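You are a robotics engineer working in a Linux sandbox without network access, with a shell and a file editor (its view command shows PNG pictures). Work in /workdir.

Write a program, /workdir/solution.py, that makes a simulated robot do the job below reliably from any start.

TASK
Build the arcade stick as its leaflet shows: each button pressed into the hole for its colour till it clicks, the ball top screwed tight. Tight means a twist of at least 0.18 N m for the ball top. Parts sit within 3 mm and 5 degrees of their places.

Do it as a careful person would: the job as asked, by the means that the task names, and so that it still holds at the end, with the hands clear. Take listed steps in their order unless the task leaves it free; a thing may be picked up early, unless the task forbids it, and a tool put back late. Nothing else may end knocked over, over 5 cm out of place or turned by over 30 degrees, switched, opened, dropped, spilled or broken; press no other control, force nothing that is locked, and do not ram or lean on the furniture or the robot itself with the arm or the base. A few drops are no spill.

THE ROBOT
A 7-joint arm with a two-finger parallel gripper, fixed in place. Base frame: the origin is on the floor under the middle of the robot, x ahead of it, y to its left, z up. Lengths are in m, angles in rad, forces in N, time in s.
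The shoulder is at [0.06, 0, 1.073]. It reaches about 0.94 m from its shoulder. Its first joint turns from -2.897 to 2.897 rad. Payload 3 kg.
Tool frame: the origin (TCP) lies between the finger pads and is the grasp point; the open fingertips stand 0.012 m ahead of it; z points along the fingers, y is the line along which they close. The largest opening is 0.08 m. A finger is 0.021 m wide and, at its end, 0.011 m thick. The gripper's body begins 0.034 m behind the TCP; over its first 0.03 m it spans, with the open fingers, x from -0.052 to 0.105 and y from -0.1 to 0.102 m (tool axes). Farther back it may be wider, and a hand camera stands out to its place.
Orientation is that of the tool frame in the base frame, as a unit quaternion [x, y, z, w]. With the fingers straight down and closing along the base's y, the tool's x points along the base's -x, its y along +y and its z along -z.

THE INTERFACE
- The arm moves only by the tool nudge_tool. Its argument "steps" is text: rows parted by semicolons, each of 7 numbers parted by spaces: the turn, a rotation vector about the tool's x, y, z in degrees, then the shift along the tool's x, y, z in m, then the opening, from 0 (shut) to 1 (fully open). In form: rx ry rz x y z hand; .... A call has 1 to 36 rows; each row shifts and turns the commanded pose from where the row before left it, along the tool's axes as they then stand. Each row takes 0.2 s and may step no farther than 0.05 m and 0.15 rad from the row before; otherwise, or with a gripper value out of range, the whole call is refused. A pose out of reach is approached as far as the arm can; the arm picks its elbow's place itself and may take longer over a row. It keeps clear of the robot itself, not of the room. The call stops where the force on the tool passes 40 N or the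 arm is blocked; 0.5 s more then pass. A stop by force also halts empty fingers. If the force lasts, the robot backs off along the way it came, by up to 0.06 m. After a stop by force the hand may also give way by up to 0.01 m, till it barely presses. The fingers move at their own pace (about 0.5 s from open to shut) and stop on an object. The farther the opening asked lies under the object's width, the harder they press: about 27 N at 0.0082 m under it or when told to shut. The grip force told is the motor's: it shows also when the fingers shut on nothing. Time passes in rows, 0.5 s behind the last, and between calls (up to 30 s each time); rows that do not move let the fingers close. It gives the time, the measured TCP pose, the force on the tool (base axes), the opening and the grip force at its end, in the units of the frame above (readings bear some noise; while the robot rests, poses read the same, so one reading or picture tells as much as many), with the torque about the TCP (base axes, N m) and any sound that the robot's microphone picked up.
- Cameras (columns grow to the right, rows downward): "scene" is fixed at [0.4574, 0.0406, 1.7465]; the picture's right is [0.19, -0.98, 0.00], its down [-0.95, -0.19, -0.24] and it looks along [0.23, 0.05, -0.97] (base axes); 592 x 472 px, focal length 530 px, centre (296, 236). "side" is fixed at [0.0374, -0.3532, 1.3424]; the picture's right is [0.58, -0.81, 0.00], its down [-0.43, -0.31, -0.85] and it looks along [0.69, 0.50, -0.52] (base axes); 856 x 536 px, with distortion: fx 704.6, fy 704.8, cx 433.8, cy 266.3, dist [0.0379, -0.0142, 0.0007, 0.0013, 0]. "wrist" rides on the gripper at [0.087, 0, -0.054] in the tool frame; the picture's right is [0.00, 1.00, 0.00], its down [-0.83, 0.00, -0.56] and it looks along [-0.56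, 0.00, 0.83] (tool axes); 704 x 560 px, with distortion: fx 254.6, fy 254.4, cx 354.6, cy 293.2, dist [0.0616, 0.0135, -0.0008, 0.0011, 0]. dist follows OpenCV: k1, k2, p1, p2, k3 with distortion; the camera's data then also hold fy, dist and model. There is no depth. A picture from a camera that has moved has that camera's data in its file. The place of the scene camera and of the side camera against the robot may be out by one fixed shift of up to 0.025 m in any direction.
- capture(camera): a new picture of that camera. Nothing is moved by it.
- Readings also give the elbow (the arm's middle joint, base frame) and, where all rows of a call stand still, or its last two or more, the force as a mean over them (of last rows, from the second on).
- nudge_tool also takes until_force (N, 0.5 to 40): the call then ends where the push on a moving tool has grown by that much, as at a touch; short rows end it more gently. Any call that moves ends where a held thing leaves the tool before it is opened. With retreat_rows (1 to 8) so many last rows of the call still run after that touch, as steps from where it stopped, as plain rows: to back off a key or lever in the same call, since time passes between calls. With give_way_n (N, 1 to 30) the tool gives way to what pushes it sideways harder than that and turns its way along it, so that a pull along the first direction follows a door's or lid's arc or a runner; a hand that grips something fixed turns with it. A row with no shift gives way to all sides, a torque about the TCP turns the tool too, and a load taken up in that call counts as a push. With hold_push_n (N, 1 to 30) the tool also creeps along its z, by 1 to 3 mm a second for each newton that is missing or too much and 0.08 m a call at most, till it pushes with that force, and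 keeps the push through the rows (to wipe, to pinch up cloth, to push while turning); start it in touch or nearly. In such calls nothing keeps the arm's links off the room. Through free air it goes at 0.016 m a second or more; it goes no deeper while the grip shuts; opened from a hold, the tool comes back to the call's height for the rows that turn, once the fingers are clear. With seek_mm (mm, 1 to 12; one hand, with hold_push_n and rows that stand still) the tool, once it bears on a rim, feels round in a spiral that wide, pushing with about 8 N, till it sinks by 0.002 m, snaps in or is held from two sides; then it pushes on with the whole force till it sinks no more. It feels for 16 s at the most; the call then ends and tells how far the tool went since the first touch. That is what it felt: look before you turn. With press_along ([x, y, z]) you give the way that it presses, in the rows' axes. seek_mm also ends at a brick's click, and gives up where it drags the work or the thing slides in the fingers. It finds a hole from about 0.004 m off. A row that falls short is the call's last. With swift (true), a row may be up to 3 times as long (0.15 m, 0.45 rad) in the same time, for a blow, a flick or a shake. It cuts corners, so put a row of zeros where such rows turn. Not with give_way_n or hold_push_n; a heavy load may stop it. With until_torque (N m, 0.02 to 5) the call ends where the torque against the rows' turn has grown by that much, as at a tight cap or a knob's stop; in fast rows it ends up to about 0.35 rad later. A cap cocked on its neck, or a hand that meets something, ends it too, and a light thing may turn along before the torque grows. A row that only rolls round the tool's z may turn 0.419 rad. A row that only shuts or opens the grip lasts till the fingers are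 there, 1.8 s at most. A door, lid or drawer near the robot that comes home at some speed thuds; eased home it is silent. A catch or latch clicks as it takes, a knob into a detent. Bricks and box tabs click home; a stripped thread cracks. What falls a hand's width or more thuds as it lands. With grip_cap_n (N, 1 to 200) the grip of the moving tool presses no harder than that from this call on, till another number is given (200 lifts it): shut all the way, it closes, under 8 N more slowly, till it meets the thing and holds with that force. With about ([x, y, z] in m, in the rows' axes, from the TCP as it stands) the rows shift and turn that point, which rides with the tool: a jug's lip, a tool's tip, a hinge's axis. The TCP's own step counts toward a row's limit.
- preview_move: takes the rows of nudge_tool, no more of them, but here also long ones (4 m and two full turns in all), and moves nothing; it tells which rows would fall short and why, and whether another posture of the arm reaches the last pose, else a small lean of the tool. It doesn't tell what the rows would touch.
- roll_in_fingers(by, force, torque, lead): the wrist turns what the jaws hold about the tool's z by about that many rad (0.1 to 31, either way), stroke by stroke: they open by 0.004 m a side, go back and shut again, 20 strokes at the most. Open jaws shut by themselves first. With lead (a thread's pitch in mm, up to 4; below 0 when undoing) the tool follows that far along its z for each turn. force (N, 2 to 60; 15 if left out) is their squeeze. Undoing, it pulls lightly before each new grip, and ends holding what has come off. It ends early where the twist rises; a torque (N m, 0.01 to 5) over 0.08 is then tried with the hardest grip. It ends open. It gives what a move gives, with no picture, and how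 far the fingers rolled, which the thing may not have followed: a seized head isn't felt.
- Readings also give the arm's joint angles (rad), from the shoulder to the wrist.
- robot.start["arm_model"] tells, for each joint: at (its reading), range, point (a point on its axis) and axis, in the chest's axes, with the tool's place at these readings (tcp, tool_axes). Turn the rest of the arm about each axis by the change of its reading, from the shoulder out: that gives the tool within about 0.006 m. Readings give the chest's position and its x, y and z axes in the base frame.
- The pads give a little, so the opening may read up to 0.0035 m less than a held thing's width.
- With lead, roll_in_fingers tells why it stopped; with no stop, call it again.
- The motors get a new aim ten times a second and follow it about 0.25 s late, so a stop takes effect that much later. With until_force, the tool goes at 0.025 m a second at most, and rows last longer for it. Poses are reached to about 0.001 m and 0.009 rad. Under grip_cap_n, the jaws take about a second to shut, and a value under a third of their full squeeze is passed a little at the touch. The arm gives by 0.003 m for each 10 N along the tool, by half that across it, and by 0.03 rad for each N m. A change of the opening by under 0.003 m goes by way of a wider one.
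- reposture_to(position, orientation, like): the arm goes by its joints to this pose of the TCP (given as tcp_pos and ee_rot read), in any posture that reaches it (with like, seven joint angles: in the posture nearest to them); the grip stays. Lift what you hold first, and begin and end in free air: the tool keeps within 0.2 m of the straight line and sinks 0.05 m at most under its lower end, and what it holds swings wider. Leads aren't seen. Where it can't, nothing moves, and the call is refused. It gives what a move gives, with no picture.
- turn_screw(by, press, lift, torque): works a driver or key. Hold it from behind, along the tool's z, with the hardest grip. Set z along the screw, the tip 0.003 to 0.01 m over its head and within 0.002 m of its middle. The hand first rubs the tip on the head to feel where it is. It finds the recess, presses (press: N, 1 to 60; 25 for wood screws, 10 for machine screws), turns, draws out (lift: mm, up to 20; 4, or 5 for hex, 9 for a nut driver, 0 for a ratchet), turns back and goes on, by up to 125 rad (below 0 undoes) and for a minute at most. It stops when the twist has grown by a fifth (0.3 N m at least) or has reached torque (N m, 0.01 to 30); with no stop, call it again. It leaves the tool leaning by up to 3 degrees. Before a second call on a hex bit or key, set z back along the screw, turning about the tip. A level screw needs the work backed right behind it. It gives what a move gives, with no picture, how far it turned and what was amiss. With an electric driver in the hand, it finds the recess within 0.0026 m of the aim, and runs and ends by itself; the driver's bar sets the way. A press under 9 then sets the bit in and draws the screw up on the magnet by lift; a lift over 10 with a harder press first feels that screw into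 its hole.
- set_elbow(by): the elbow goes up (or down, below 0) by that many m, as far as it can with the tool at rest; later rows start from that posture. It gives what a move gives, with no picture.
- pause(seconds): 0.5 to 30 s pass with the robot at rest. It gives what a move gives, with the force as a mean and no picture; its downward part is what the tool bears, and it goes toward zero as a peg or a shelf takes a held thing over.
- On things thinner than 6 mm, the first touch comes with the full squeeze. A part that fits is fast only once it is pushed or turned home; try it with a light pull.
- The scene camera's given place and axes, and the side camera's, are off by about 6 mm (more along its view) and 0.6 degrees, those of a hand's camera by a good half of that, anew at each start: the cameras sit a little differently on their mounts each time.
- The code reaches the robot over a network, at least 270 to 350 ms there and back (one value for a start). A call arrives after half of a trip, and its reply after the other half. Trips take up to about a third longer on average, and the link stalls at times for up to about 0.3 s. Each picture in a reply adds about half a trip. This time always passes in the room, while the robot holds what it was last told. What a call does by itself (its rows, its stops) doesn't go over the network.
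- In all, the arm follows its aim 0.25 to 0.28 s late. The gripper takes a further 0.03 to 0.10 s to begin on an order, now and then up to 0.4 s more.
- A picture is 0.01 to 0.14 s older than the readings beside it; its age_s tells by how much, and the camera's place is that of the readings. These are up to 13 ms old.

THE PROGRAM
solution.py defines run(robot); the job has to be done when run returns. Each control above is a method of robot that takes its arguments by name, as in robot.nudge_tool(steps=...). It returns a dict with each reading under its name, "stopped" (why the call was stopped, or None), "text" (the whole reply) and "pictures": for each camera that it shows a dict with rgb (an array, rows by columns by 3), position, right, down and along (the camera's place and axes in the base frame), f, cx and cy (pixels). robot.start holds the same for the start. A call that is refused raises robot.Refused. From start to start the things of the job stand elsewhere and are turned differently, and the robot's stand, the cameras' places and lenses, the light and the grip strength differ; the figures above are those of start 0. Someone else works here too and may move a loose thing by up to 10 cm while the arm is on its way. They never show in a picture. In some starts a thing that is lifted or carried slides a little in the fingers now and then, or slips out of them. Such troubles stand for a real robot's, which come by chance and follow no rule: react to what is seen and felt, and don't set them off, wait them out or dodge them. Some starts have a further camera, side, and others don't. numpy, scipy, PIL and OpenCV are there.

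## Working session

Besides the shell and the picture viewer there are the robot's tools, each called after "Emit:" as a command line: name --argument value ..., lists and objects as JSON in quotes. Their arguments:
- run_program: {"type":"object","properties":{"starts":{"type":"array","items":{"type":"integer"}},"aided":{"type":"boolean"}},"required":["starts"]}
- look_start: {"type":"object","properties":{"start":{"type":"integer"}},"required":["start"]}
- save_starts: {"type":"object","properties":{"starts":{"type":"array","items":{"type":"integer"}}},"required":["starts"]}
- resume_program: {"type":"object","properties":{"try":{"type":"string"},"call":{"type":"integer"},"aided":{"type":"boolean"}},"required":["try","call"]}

Start 0 reads:
time: 0.0
tcp_pos: [0.356, 0.2783, 1.1023]
ee_rot: [0.0, 1.0, 0.0, 0.0]
ft_force: [-0.6, -0.3, -1.1]
moment: [-0.01, 0.01, 0.01]
grip_width: 0.0801
grip_force: 0.1
joint angles: [0.859, -0.459, -0.093, 2.454, -0.045, 1.145, 0.794]
elbow: [0.0237, -0.0559, 1.3938]
chest position: [-0.0002, 0.0, 1.073]
chest axes: [[1.0, -0.0002, 0.0], [0.0002, 1.0, 0.0], [0.0, 0.0, 1.0]]
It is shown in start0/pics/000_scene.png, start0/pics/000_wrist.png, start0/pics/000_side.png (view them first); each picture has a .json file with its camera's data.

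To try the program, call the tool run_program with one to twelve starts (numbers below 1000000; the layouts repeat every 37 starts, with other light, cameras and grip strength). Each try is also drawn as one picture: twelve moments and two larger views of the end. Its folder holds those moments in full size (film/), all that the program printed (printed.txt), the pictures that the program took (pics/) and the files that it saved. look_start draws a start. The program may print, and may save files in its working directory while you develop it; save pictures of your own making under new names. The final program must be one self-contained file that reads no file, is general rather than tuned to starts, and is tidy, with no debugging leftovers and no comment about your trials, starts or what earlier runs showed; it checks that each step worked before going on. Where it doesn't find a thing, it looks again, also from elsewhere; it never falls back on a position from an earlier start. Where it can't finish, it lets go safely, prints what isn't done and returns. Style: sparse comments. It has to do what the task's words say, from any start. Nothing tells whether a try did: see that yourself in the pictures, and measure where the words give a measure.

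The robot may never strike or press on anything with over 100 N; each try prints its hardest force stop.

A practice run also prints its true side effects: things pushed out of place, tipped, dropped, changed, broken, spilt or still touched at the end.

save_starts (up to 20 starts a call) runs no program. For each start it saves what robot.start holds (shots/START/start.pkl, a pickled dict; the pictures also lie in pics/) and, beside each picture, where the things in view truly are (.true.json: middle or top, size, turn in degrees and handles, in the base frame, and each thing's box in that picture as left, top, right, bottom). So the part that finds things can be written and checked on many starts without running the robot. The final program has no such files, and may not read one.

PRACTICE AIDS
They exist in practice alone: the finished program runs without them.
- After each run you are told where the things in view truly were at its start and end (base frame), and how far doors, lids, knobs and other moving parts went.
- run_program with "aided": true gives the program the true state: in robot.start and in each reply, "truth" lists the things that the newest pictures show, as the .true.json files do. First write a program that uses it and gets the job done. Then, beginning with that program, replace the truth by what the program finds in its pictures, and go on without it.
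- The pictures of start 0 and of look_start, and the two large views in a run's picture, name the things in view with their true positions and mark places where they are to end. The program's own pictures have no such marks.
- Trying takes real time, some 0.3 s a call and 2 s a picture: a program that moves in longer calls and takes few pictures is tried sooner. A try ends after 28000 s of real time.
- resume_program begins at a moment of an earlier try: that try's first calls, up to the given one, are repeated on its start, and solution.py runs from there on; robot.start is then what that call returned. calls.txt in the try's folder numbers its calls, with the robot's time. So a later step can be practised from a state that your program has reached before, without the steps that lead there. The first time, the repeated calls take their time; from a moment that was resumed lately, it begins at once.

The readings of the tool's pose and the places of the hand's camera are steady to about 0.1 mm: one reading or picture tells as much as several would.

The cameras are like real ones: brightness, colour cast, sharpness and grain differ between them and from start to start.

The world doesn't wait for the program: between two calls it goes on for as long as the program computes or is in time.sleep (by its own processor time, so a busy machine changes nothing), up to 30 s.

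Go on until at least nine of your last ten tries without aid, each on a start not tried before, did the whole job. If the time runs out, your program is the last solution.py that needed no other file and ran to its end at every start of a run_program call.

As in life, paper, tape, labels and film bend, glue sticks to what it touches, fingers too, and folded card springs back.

```bash
cd /workdir; ls -laR . | head -50; cat start0/pics/*.json; nproc; free -g; python3 -c "import cv2, scipy, numpy; print(cv2.__version__, scipy.__version__, numpy.__version__)"
```

```text
.:
total 16
drwxr-xr-x  4 agent agent 4096 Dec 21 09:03 .
drwxr-xr-x 22 root  root  4096 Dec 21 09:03 ..
drwxr-xr-x  2 agent agent 4096 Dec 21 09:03 pics
drwxr-xr-x  3 agent agent 4096 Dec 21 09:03 start0

./pics:
total 8
drwxr-xr-x 2 agent agent 4096 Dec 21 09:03 .
drwxr-xr-x 4 agent agent 4096 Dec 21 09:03 ..

./start0:
total 12
drwxr-xr-x 3 agent agent 4096 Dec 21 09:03 .
drwxr-xr-x 4 agent agent 4096 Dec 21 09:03 ..
drwxr-xr-x 2 agent agent 4096 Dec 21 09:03 pics

./start0/pics:
total 1452
drwxr-xr-x 2 agent agent   4096 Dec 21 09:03 .
drwxr-xr-x 3 agent agent   4096 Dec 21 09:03 ..
-rw-r--r-- 1 agent agent    195 Jan  1  1970 000_scene.json
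-rw-r--r-- 1 agent agent 444709 Jan  1  1970 000_scene.png
-rw-r--r-- 1 agent agent    276 Jan  1  1970 000_side.json
-rw-r--r-- 1 agent agent 544889 Jan  1  1970 000_side.png
-rw-r--r-- 1 agent agent    275 Jan  1  1970 000_wrist.json
-rw-r--r-- 1 agent agent 470290 Jan  1  1970 000_wrist.png
{"position": [0.4574, 0.0406, 1.7465], "right": [0.1926, -0.9813, 0.0], "down": [-0.953, -0.187, -0.2385], "along": [0.234, 0.0459, -0.9711], "f": 529.9, "cx": 296.0, "cy": 236.0, "age_s": 0.097}{"position": [0.0374, -0.3532, 1.3424], "right": [0.5839, -0.8118, 0.0], "down": [-0.4255, -0.306, -0.8516], "along": [0.6914, 0.4972, -0.5242], "f": 704.6, "cx": 433.8, "cy": 266.3, "fy": 704.8, "dist": [0.0379, -0.0142, 0.0007, 0.0013, 0], "model": "radial", "age_s": 0.047}{"position": [0.2701, 0.2785, 1.1547], "right": [-0.0002, 1.0, -0.0018], "down": [0.8269, 0.0012, 0.5624], "along": [0.5624, -0.0013, -0.8269], "f": 254.6, "cx": 354.6, "cy": 293.2, "fy": 254.4, "dist": [0.0616, 0.0135, -0.0008, 0.0011, 0], "model": "radial", "age_s": 0.021}2
               total        used        free      shared  buff/cache   available
Mem:               3           0           3           0           0           3
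Swap:              0           0           0
4.12.0 1.16.1 2.3.5
```

View /workdir/start0/pics/000_scene.png

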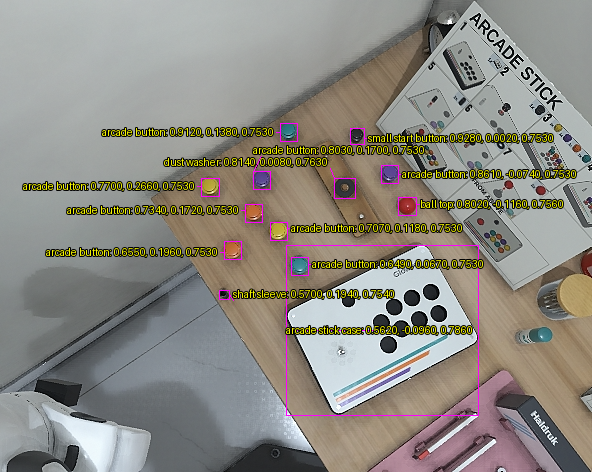

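View /workdir/start0/pics/000_wrist.png

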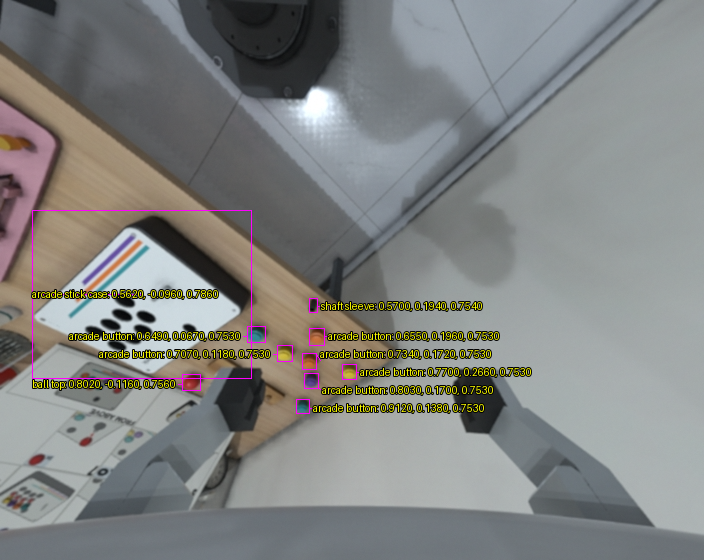

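View /workdir/start0/pics/000_side.png

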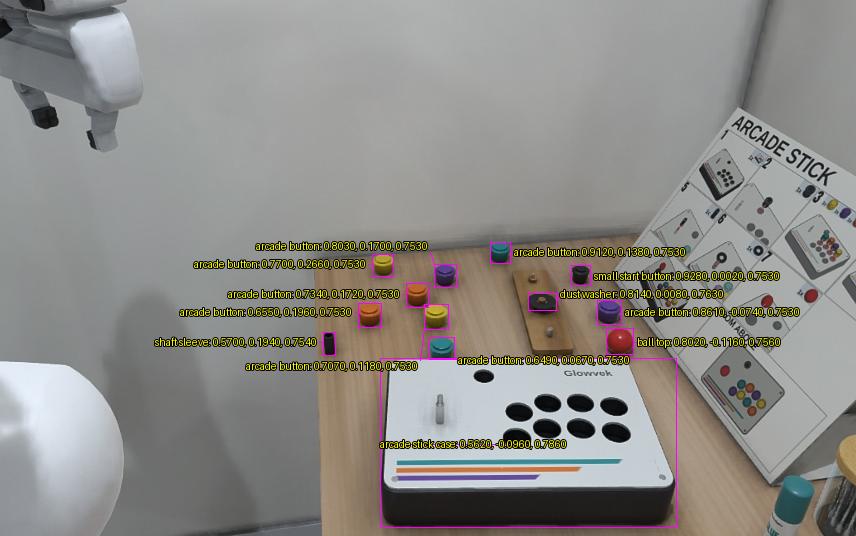

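Emit:
save_starts --starts '[0,1,2,3,4,5,6,7,8,9,10,11,12,13,14,15,16,17,18,19]'

```text
shots/0: start.pkl, pics/000_scene.true.json, pics/000_wrist.true.json, pics/000_side.true.json
shots/1: start.pkl, pics/000_scene.true.json, pics/000_wrist.true.json, pics/000_side.true.json
shots/2: start.pkl, pics/000_scene.true.json, pics/000_wrist.true.json, pics/000_side.true.json
shots/3: start.pkl, pics/000_scene.true.json, pics/000_wrist.true.json, pics/000_side.true.json
shots/4: start.pkl, pics/000_scene.true.json, pics/000_wrist.true.json, pics/000_side.true.json
shots/5: start.pkl, pics/000_scene.true.json, pics/000_wrist.true.json, pics/000_side.true.json
shots/6: start.pkl, pics/000_scene.true.json, pics/000_wrist.true.json, pics/000_side.true.json
shots/7: start.pkl, pics/000_scene.true.json, pics/000_wrist.true.json, pics/000_side.true.json
shots/8: start.pkl, pics/000_scene.true.json, pics/000_wrist.true.json, pics/000_side.true.json
shots/9: start.pkl, pics/000_scene.true.json, pics/000_wrist.true.json, pics/000_side.true.json
shots/10: start.pkl, pics/000_scene.true.json, pics/000_wrist.true.json, pics/000_side.true.json
shots/11: start.pkl, pics/000_scene.true.json, pics/000_wrist.true.json, pics/000_side.true.json
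shots/12: start.pkl, pics/000_scene.true.json, pics/000_wrist.true.json, pics/000_side.true.json
shots/13: start.pkl, pics/000_scene.true.json, pics/000_wrist.true.json, pics/000_side.true.json
shots/14: start.pkl, pics/000_scene.true.json, pics/000_wrist.true.json, pics/000_side.true.json
shots/15: start.pkl, pics/000_scene.true.json, pics/000_wrist.true.json, pics/000_side.true.json
shots/16: start.pkl, pics/000_scene.true.json, pics/000_wrist.true.json, pics/000_side.true.json
shots/17: start.pkl, pics/000_scene.true.json, pics/000_wrist.true.json, pics/000_side.true.json
shots/18: start.pkl, pics/000_scene.true.json, pics/000_wrist.true.json, pics/000_side.true.json
shots/19: start.pkl, pics/000_scene.true.json, pics/000_wrist.true.json, pics/000_side.true.json
```

Emit:
save_starts --starts '[20,21,22,23,24,25,26,27,28,29,30,31,32,33,34,35,36,37,38,39]'

```text
shots/20: start.pkl, pics/000_scene.true.json, pics/000_wrist.true.json, pics/000_side.true.json
shots/21: start.pkl, pics/000_scene.true.json, pics/000_wrist.true.json, pics/000_side.true.json
shots/22: start.pkl, pics/000_scene.true.json, pics/000_wrist.true.json, pics/000_side.true.json
shots/23: start.pkl, pics/000_scene.true.json, pics/000_wrist.true.json, pics/000_side.true.json
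shots/24: start.pkl, pics/000_scene.true.json, pics/000_wrist.true.json, pics/000_side.true.json
shots/25: start.pkl, pics/000_scene.true.json, pics/000_wrist.true.json, pics/000_side.true.json
shots/26: start.pkl, pics/000_scene.true.json, pics/000_wrist.true.json, pics/000_side.true.json
shots/27: start.pkl, pics/000_scene.true.json, pics/000_wrist.true.json, pics/000_side.true.json
shots/28: start.pkl, pics/000_scene.true.json, pics/000_wrist.true.json, pics/000_side.true.json
shots/29: start.pkl, pics/000_scene.true.json, pics/000_wrist.true.json, pics/000_side.true.json
shots/30: start.pkl, pics/000_scene.true.json, pics/000_wrist.true.json, pics/000_side.true.json
shots/31: start.pkl, pics/000_scene.true.json, pics/000_wrist.true.json, pics/000_side.true.json
shots/32: start.pkl, pics/000_scene.true.json, pics/000_wrist.true.json, pics/000_side.true.json
shots/33: start.pkl, pics/000_scene.true.json, pics/000_wrist.true.json, pics/000_side.true.json
shots/34: start.pkl, pics/000_scene.true.json, pics/000_wrist.true.json, pics/000_side.true.json
shots/35: start.pkl, pics/000_scene.true.json, pics/000_wrist.true.json, pics/000_side.true.json
shots/36: start.pkl, pics/000_scene.true.json, pics/000_wrist.true.json, pics/000_side.true.json
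shots/37: start.pkl, pics/000_scene.true.json, pics/000_wrist.true.json, pics/000_side.true.json
shots/38: start.pkl, pics/000_scene.true.json, pics/000_wrist.true.json, pics/000_side.true.json
shots/39: start.pkl, pics/000_scene.true.json, pics/000_wrist.true.json, pics/000_side.true.json
```

```bash
cd /workdir; ls -R shots/0; cat shots/0/pics/000_scene.true.json; echo; python3 -c "
import pickle
d=pickle.load(open('shots/0/start.pkl','rb'))
for k,v in d.items():
    if k=='pictures':
        for c,p in v.items():
            print(c,{a:(b if a!='rgb' else b.shape) for a,b in p.items()})
    else: print(k,v)
"; pip list 2>/dev/null
```

```text
shots/0:
pics
start.pkl

shots/0/pics:
000_scene.json
000_scene.png
000_scene.true.json
000_side.json
000_side.png
000_side.true.json
000_wrist.json
000_wrist.png
000_wrist.true.json
{"time_s": 0.0, "things": [{"name": "arcade stick case", "centre": [0.562, -0.096, 0.786], "size": [0.286, 0.196, 0.092], "yaw": -53.0, "tilt": 0, "foot_top_z": [0.74, 0.831], "box": [286, 245, 478, 415]}, {"name": "shaft sleeve", "centre": [0.57, 0.194, 0.754], "size": [0.014, 0.014, 0.028], "yaw": -110.0, "tilt": 0, "foot_top_z": [0.74, 0.768], "box": [219, 290, 229, 299]}, {"name": "dust washer", "centre": [0.814, 0.008, 0.763], "size": [0.04, 0.04, 0.002], "yaw": -141.0, "tilt": 0, "foot_top_z": [0.762, 0.764], "box": [334, 178, 355, 198]}, {"name": "arcade button", "centre": [0.649, 0.067, 0.753], "size": [0.033, 0.033, 0.026], "yaw": -121.0, "tilt": 0, "foot_top_z": [0.74, 0.766], "box": [291, 257, 308, 275]}, {"name": "arcade button", "centre": [0.734, 0.172, 0.753], "size": [0.033, 0.033, 0.026], "yaw": -131.0, "tilt": 0, "foot_top_z": [0.74, 0.766], "box": [245, 204, 262, 222]}, {"name": "arcade button", "centre": [0.861, -0.074, 0.753], "size":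 [0.033, 0.033, 0.026], "yaw": -81.0, "tilt": 0, "foot_top_z": [0.74, 0.766], "box": [381, 165, 398, 183]}, {"name": "arcade button", "centre": [0.77, 0.266, 0.753], "size": [0.033, 0.033, 0.026], "yaw": 176.0, "tilt": 0, "foot_top_z": [0.74, 0.766], "box": [201, 178, 219, 196]}, {"name": "arcade button", "centre": [0.803, 0.17, 0.753], "size": [0.033, 0.033, 0.026], "yaw": -137.0, "tilt": 0, "foot_top_z": [0.74, 0.766], "box": [253, 171, 270, 189]}, {"name": "arcade button", "centre": [0.707, 0.118, 0.753], "size": [0.033, 0.033, 0.026], "yaw": 83.0, "tilt": 0, "foot_top_z": [0.74, 0.766], "box": [270, 222, 287, 240]}, {"name": "arcade button", "centre": [0.912, 0.138, 0.753], "size": [0.033, 0.033, 0.026], "yaw": -89.0, "tilt": 0, "foot_top_z": [0.74, 0.766], "box": [280, 123, 297, 141]}, {"name": "arcade button", "centre": [0.655, 0.196, 0.753], "size": [0.033, 0.033, 0.026], "yaw": 33.0, "tilt": 0, "foot_top_z": [0.74, 0.766], "box": [224, 241, 241, 259]}, {"name": "small start button", "centre": [0.928, 0.002, 0.753], "size": [0.027, 0.027, 0.026], "yaw": 171.0, "tilt": 0, "foot_top_z": [0.74, 0.766], "box": [350, 128, 364, 144]}, {"name": "ball top", "centre": [0.802, -0.116, 0.756], "size": [0.035, 0.035, 0.033], "yaw": 39.0, "tilt": 0, "foot_top_z": [0.74, 0.773], "box": [398, 197, 416, 215]}]}
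stopped None
text time: 0.0
tcp_pos: [0.356, 0.2783, 1.1023]
ee_rot: [0.0, 1.0, 0.0, 0.0]
ft_force: [-0.6, -0.3, -1.1]
moment: [-0.01, 0.01, 0.01]
grip_width: 0.0801
grip_force: 0.1
joint angles: [0.859, -0.459, -0.093, 2.454, -0.045, 1.145, 0.794]
elbow: [0.0237, -0.0559, 1.3938]
chest position: [-0.0002, 0.0, 1.073]
chest axes: [[1.0, -0.0002, 0.0], [0.0002, 1.0, 0.0], [0.0, 0.0, 1.0]]
time 0.0
tcp_pos [0.356, 0.2783, 1.1023]
ee_rot [0.0, 1.0, 0.0, 0.0]
ft_force [-0.6, -0.3, -1.1]
moment [-0.01, 0.01, 0.01]
grip_width 0.0801
grip_force 0.1
joint angles [0.859, -0.459, -0.093, 2.454, -0.045, 1.145, 0.794]
elbow [0.0237, -0.0559, 1.3938]
chest position [-0.0002, 0.0, 1.073]
chest axes [[1.0, -0.0002, 0.0], [0.0002, 1.0, 0.0], [0.0, 0.0, 1.0]]
scene {'position': array([0.4574, 0.0406, 1.7465]), 'right': array([ 0.1926, -0.9813,  0.    ]), 'down': array([-0.953 , -0.187 , -0.2385]), 'along': array([ 0.234 ,  0.0459, -0.9711]), 'f': 529.9, 'cx': 296.0, 'cy': 236.0, 'age_s': 0.097, 'rgb': (472, 592, 3)}
wrist {'position': array([0.2701, 0.2785, 1.1547]), 'right': array([-2.0e-04,  1.0e+00, -1.8e-03]), 'down': array([0.8269, 0.0012, 0.5624]), 'along': array([ 0.5624, -0.0013, -0.8269]), 'f': 254.6, 'cx': 354.6, 'cy': 293.2, 'fy': 254.4, 'dist': array([ 0.0616,  0.0135, -0.0008,  0.0011,  0.    ]), 'model': 'radial', 'age_s': 0.021, 'rgb': (560, 704, 3)}
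side {'position': array([ 0.0374, -0.3532,  1.3424]), 'right': array([ 0.5839, -0.8118,  0.    ]), 'down': array([-0.4255, -0.306 , -0.8516]), 'along': array([ 0.6914,  0.4972, -0.5242]), 'f': 704.6, 'cx': 433.8, 'cy': 266.3, 'fy': 704.8, 'dist': array([ 0.0379, -0.0142,  0.0007,  0.0013,  0.    ]), 'model': 'radial', 'age_s': 0.047, 'rgb': (536, 856, 3)}
arm_model {'at': [0.85818, -0.4592, -0.0932, 2.45393, -0.0452, 1.14546, 0.79343], 'range': [[-2.86234, 2.86234], [-1.72788, 1.72788], [-2.86234, 2.86234], [0.10472, 3.03687], [-2.86234, 2.86234], [-0.57596, 3.12414], [-3.64774, 2.07694]], 'point': [[0.06, 0.0, 0.0], [0.06, 0.0, 0.0], [-0.0316, -0.106, 0.2833], [0.0224, -0.0553, 0.3197], [0.2943, 0.2156, 0.2363], [0.2943, 0.2156, 0.2363], [0.356, 0.2783, 0.1294]], 'axis': [[0.0, 0.0, 1.0], [-0.7566, 0.6538, 0.0], [-0.2898, -0.3354, 0.8964], [-0.6988, 0.7141, 0.0412], [0.639, 0.6492, -0.4125], [-0.7126, 0.7015, 0.0001], [0.0, 0.0002, -1.0]], 'slides': [False, False, False, False, False, False, False], 'tcp': [0.356, 0.2784, 0.0294], 'tool_axes': [[-1.0, 0.0003, 0.0], [0.0003, 1.0, 0.0002], [0.0, 0.0002, -1.0]]}
```

```bash
cd /workdir; mkdir -p v; cat > mont.py <<'E'
import sys,cv2,numpy as np
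def mont(ims,cols):
    h=max(i.shape[0] for i in ims); w=max(i.shape[1] for i in ims)
    rows=(len(ims)+cols-1)//cols
    o=np.zeros((rows*h,cols*w,3),np.uint8)
    for k,i in enumerate(ims):
        if i.ndim==2: i=cv2.cvtColor(i,cv2.COLOR_GRAY2BGR)
        o[k//cols*h:k//cols*h+i.shape[0],k%cols*w:k%cols*w+i.shape[1]]=i
    return o
E
python3 -c "
from mont import *
import pickle
for g in range(0,40,6):
    ims=[]
    for s in range(g,min(g+6,40)):
        i=cv2.imread(f'shots/{s}/pics/000_scene.png'); cv2.putText(i,str(s),(5,25),0,1,(0,0,255),2); ims.append(i)
    cv2.imwrite(f'v/sc{g}.png',mont(ims,3))
for s in range(40):
    d=pickle.load(open(f'shots/{s}/start.pkl','rb'))
    p=d['pictures']
    print(s,d['tcp_pos'],d['chest position'],{c:(p[c]['rgb'].shape[:2],p[c]['f']) for c in p},p['scene']['position'])
i=cv2.imread('shots/0/pics/000_side.png')[90:500,600:]
cv2.imwrite('v/a.png',cv2.resize(i,None,fx=3,fy=3,interpolation=cv2.INTER_CUBIC))
"
```

```text
0 [0.356, 0.2783, 1.1023] [-0.0002, 0.0, 1.073] {'scene': ((472, 592), 529.9), 'wrist': ((560, 704), 254.6), 'side': ((536, 856), 704.6)} [0.4574 0.0406 1.7465]
1 [0.2972, 0.435, 1.0529] [0.0, -0.0001, 1.073] {'scene': ((472, 592), 444.7), 'wrist': ((560, 704), 254.6), 'side': ((536, 856), 716.9)} [0.3515 0.2124 1.7669]
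2 [0.3831, 0.1493, 1.0077] [0.0001, -0.0001, 1.073] {'scene': ((472, 592), 520.2), 'wrist': ((560, 704), 254.6), 'side': ((536, 856), 664.3)} [0.2367 0.2773 1.7163]
3 [0.3317, 0.4509, 1.1055] [0.0, 0.0, 1.0728] {'scene': ((472, 592), 544.2), 'wrist': ((560, 704), 254.6), 'side': ((536, 856), 716.9)} [0.3341 0.0955 1.7072]
4 [0.2328, 0.4469, 1.0233] [0.0002, 0.0, 1.0729] {'scene': ((472, 592), 579.9), 'wrist': ((560, 704), 254.6), 'side': ((536, 856), 716.9)} [0.4314 0.275  1.7527]
5 [0.4301, 0.0713, 1.0108] [-0.0001, 0.0001, 1.073] {'scene': ((472, 592), 453.5), 'wrist': ((560, 704), 254.6), 'side': ((536, 856), 608.5)} [0.2673 0.4204 1.7471]
6 [0.0736, 0.4179, 1.0082] [-0.0001, -0.0001, 1.073] {'scene': ((472, 592), 519.1), 'wrist': ((560, 704), 254.6), 'side': ((536, 856), 716.9)} [0.2155 0.5363 1.7389]
7 [0.1, 0.4145, 1.0938] [-0.0001, -0.0001, 1.0729] {'scene': ((472, 592), 576.0), 'wrist': ((560, 704), 254.6), 'side': ((536, 856), 586.8)} [0.3146 0.1899 1.721 ]
8 [0.4579, 0.1025, 1.0163] [-0.0002, -0.0001, 1.073] {'scene': ((472, 592), 427.1), 'wrist': ((560, 704), 254.6), 'side': ((536, 856), 716.9)} [0.1375 0.4106 1.7161]
9 [0.3779, 0.3044, 1.0575] [-0.0001, 0.0, 1.073] {'scene': ((472, 592), 436.7), 'wrist': ((560, 704), 254.6), 'side': ((536, 856), 716.9)} [0.7477 0.2786 1.6976]
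10 [0.1831, 0.3383, 1.0492] [-0.0001, 0.0, 1.0729] {'scene': ((472, 592), 589.3), 'wrist': ((560, 704), 254.6), 'side': ((536, 856), 716.9)} [0.3815 0.1274 1.7096]
11 [0.1347, 0.3562, 1.0703] [-0.0001, 0.0001, 1.0729] {'scene': ((472, 592), 551.8), 'wrist': ((560, 704), 254.6), 'side': ((536, 856), 716.9)} [0.2741 0.2978 1.7284]
12 [0.0734, 0.5395, 1.0444] [0.0001, -0.0002, 1.073] {'scene': ((472, 592), 596.2), 'wrist': ((560, 704), 254.6), 'side': ((536, 856), 716.9)} [0.3429 0.1773 1.6749]
13 [0.4356, 0.1886, 1.0559] [0.0001, -0.0001, 1.0731] {'scene': ((472, 592), 648.4), 'wrist': ((560, 704), 254.6), 'side': ((536, 856), 716.9)} [0.5556 0.3396 2.0884]
14 [0.1108, 0.4308, 1.0396] [0.0, 0.0, 1.073] {'scene': ((472, 592), 543.2), 'wrist': ((560, 704), 254.6), 'side': ((536, 856), 716.9)} [0.1982 0.2652 1.6912]
15 [0.4697, 0.288, 1.0843] [-0.0, -0.0, 1.0729] {'scene': ((472, 592), 648.4), 'wrist': ((560, 704), 254.6), 'side': ((536, 856), 716.9)} [0.3604 0.4373 2.074 ]
16 [0.3156, 0.4621, 1.0942] [-0.0001, 0.0001, 1.0729] {'scene': ((472, 592), 648.4), 'wrist': ((560, 704), 254.6), 'side': ((536, 856), 716.9)} [0.8042 0.3762 2.0518]
17 [0.3629, 0.4262, 1.0324] [0.0001, -0.0001, 1.0729] {'scene': ((472, 592), 560.3), 'wrist': ((560, 704), 254.6), 'side': ((536, 856), 716.9)} [0.5928 0.5188 1.7366]
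18 [0.1871, 0.3235, 1.0459] [0.0001, -0.0, 1.0731] {'scene': ((472, 592), 468.8), 'wrist': ((560, 704), 254.6), 'side': ((536, 856), 716.9)} [0.0513 0.3688 1.7336]
19 [0.1572, -0.5007, 1.034] [-0.0001, -0.0, 1.0731] {'scene': ((472, 592), 454.7), 'wrist': ((560, 704), 254.6), 'side': ((536, 856), 533.3)} [ 0.4932 -0.324   1.7223]
20 [0.3649, 0.4246, 1.0275] [-0.0001, -0.0001, 1.0729] {'scene': ((472, 592), 525.3), 'wrist': ((560, 704), 254.6), 'side': ((536, 856), 716.9)} [0.5258 0.3926 1.7738]
21 [0.3487, 0.4381, 1.0396] [-0.0, -0.0002, 1.073] {'scene': ((472, 592), 578.0), 'wrist': ((560, 704), 254.6), 'side': ((536, 856), 716.9)} [0.3665 0.7625 1.6805]
22 [0.4119, 0.1907, 1.0901] [0.0, -0.0002, 1.0729] {'scene': ((472, 592), 648.4), 'wrist': ((560, 704), 254.6), 'side': ((536, 856), 615.2)} [0.0669 0.4583 2.0134]
23 [0.3838, 0.4076, 1.0259] [-0.0001, 0.0002, 1.0729] {'scene': ((472, 592), 648.4), 'wrist': ((560, 704), 254.6), 'side': ((536, 856), 716.9)} [0.5411 0.6356 2.0615]
24 [0.4735, 0.1712, 1.0449] [0.0001, -0.0, 1.0731] {'scene': ((472, 592), 483.5), 'wrist': ((560, 704), 254.6), 'side': ((536, 856), 716.9)} [0.7492 0.2619 1.6859]
25 [0.3259, 0.3597, 1.1066] [-0.0001, 0.0001, 1.073] {'scene': ((472, 592), 468.7), 'wrist': ((560, 704), 254.6), 'side': ((536, 856), 716.9)} [0.2    0.4135 1.733 ]
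26 [0.4142, 0.0032, 1.041] [0.0, -0.0, 1.0731] {'scene': ((472, 592), 393.8), 'wrist': ((560, 704), 254.6), 'side': ((536, 856), 716.9)} [0.4523 0.0701 1.7209]
27 [0.3811, -0.0704, 1.0423] [0.0002, 0.0, 1.0731] {'scene': ((472, 592), 622.1), 'wrist': ((560, 704), 254.6), 'side': ((536, 856), 716.9)} [ 0.0441 -0.2264  1.7499]
28 [0.4431, -0.0215, 1.0503] [-0.0, -0.0001, 1.0729] {'scene': ((472, 592), 538.0), 'wrist': ((560, 704), 254.6), 'side': ((536, 856), 716.9)} [ 0.2324 -0.2131  1.7533]
29 [0.4426, 0.0858, 1.08] [-0.0002, 0.0003, 1.073] {'scene': ((472, 592), 537.9), 'wrist': ((560, 704), 254.6), 'side': ((536, 856), 716.9)} [0.3376 0.3759 1.7335]
30 [0.114, 0.3639, 1.0088] [0.0001, 0.0001, 1.073] {'scene': ((472, 592), 437.6), 'wrist': ((560, 704), 254.6), 'side': ((536, 856), 716.9)} [0.2995 0.425  1.7551]
31 [-0.1089, 0.3837, 0.9772] [-0.0, -0.0001, 1.0732] {'scene': ((472, 592), 514.6), 'wrist': ((560, 704), 254.6), 'side': ((536, 856), 716.9)} [0.0912 0.3034 1.6965]
32 [0.4655, 0.1361, 1.0158] [0.0002, -0.0001, 1.0728] {'scene': ((472, 592), 456.5), 'wrist': ((560, 704), 254.6), 'side': ((536, 856), 532.9)} [0.263  0.4645 1.7145]
33 [0.1432, 0.5069, 1.032] [0.0, 0.0, 1.073] {'scene': ((472, 592), 470.2), 'wrist': ((560, 704), 254.6), 'side': ((536, 856), 688.0)} [0.192  0.4048 1.7406]
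34 [0.4834, 0.0029, 1.0311] [0.0001, 0.0001, 1.0729] {'scene': ((472, 592), 560.1), 'wrist': ((560, 704), 254.6), 'side': ((536, 856), 716.9)} [0.1831 0.1234 1.7542]
35 [0.5169, -0.1054, 1.0943] [0.0001, 0.0, 1.0731] {'scene': ((472, 592), 540.9), 'wrist': ((560, 704), 254.6), 'side': ((536, 856), 716.9)} [0.5362 0.22   1.6767]
36 [0.3843, -0.2961, 1.0676] [0.0001, 0.0, 1.0729] {'scene': ((472, 592), 458.4), 'wrist': ((560, 704), 254.6), 'side': ((536, 856), 716.9)} [0.4617 0.1738 1.7327]
37 [0.4753, 0.2496, 1.0268] [-0.0001, -0.0001, 1.073] {'scene': ((472, 592), 478.9), 'wrist': ((560, 704), 254.6), 'side': ((536, 856), 716.9)} [0.534  0.2231 1.7183]
38 [0.2076, 0.5082, 1.0008] [0.0001, -0.0001, 1.073] {'scene': ((472, 592), 556.8), 'wrist': ((560, 704), 254.6), 'side': ((536, 856), 716.9)} [0.3609 0.1299 1.7514]
39 [0.1065, 0.4768, 1.0763] [-0.0, 0.0001, 1.0731] {'scene': ((472, 592), 480.3), 'wrist': ((560, 704), 254.6), 'side': ((536, 856), 716.9)} [0.1458 0.4681 1.7236]
```

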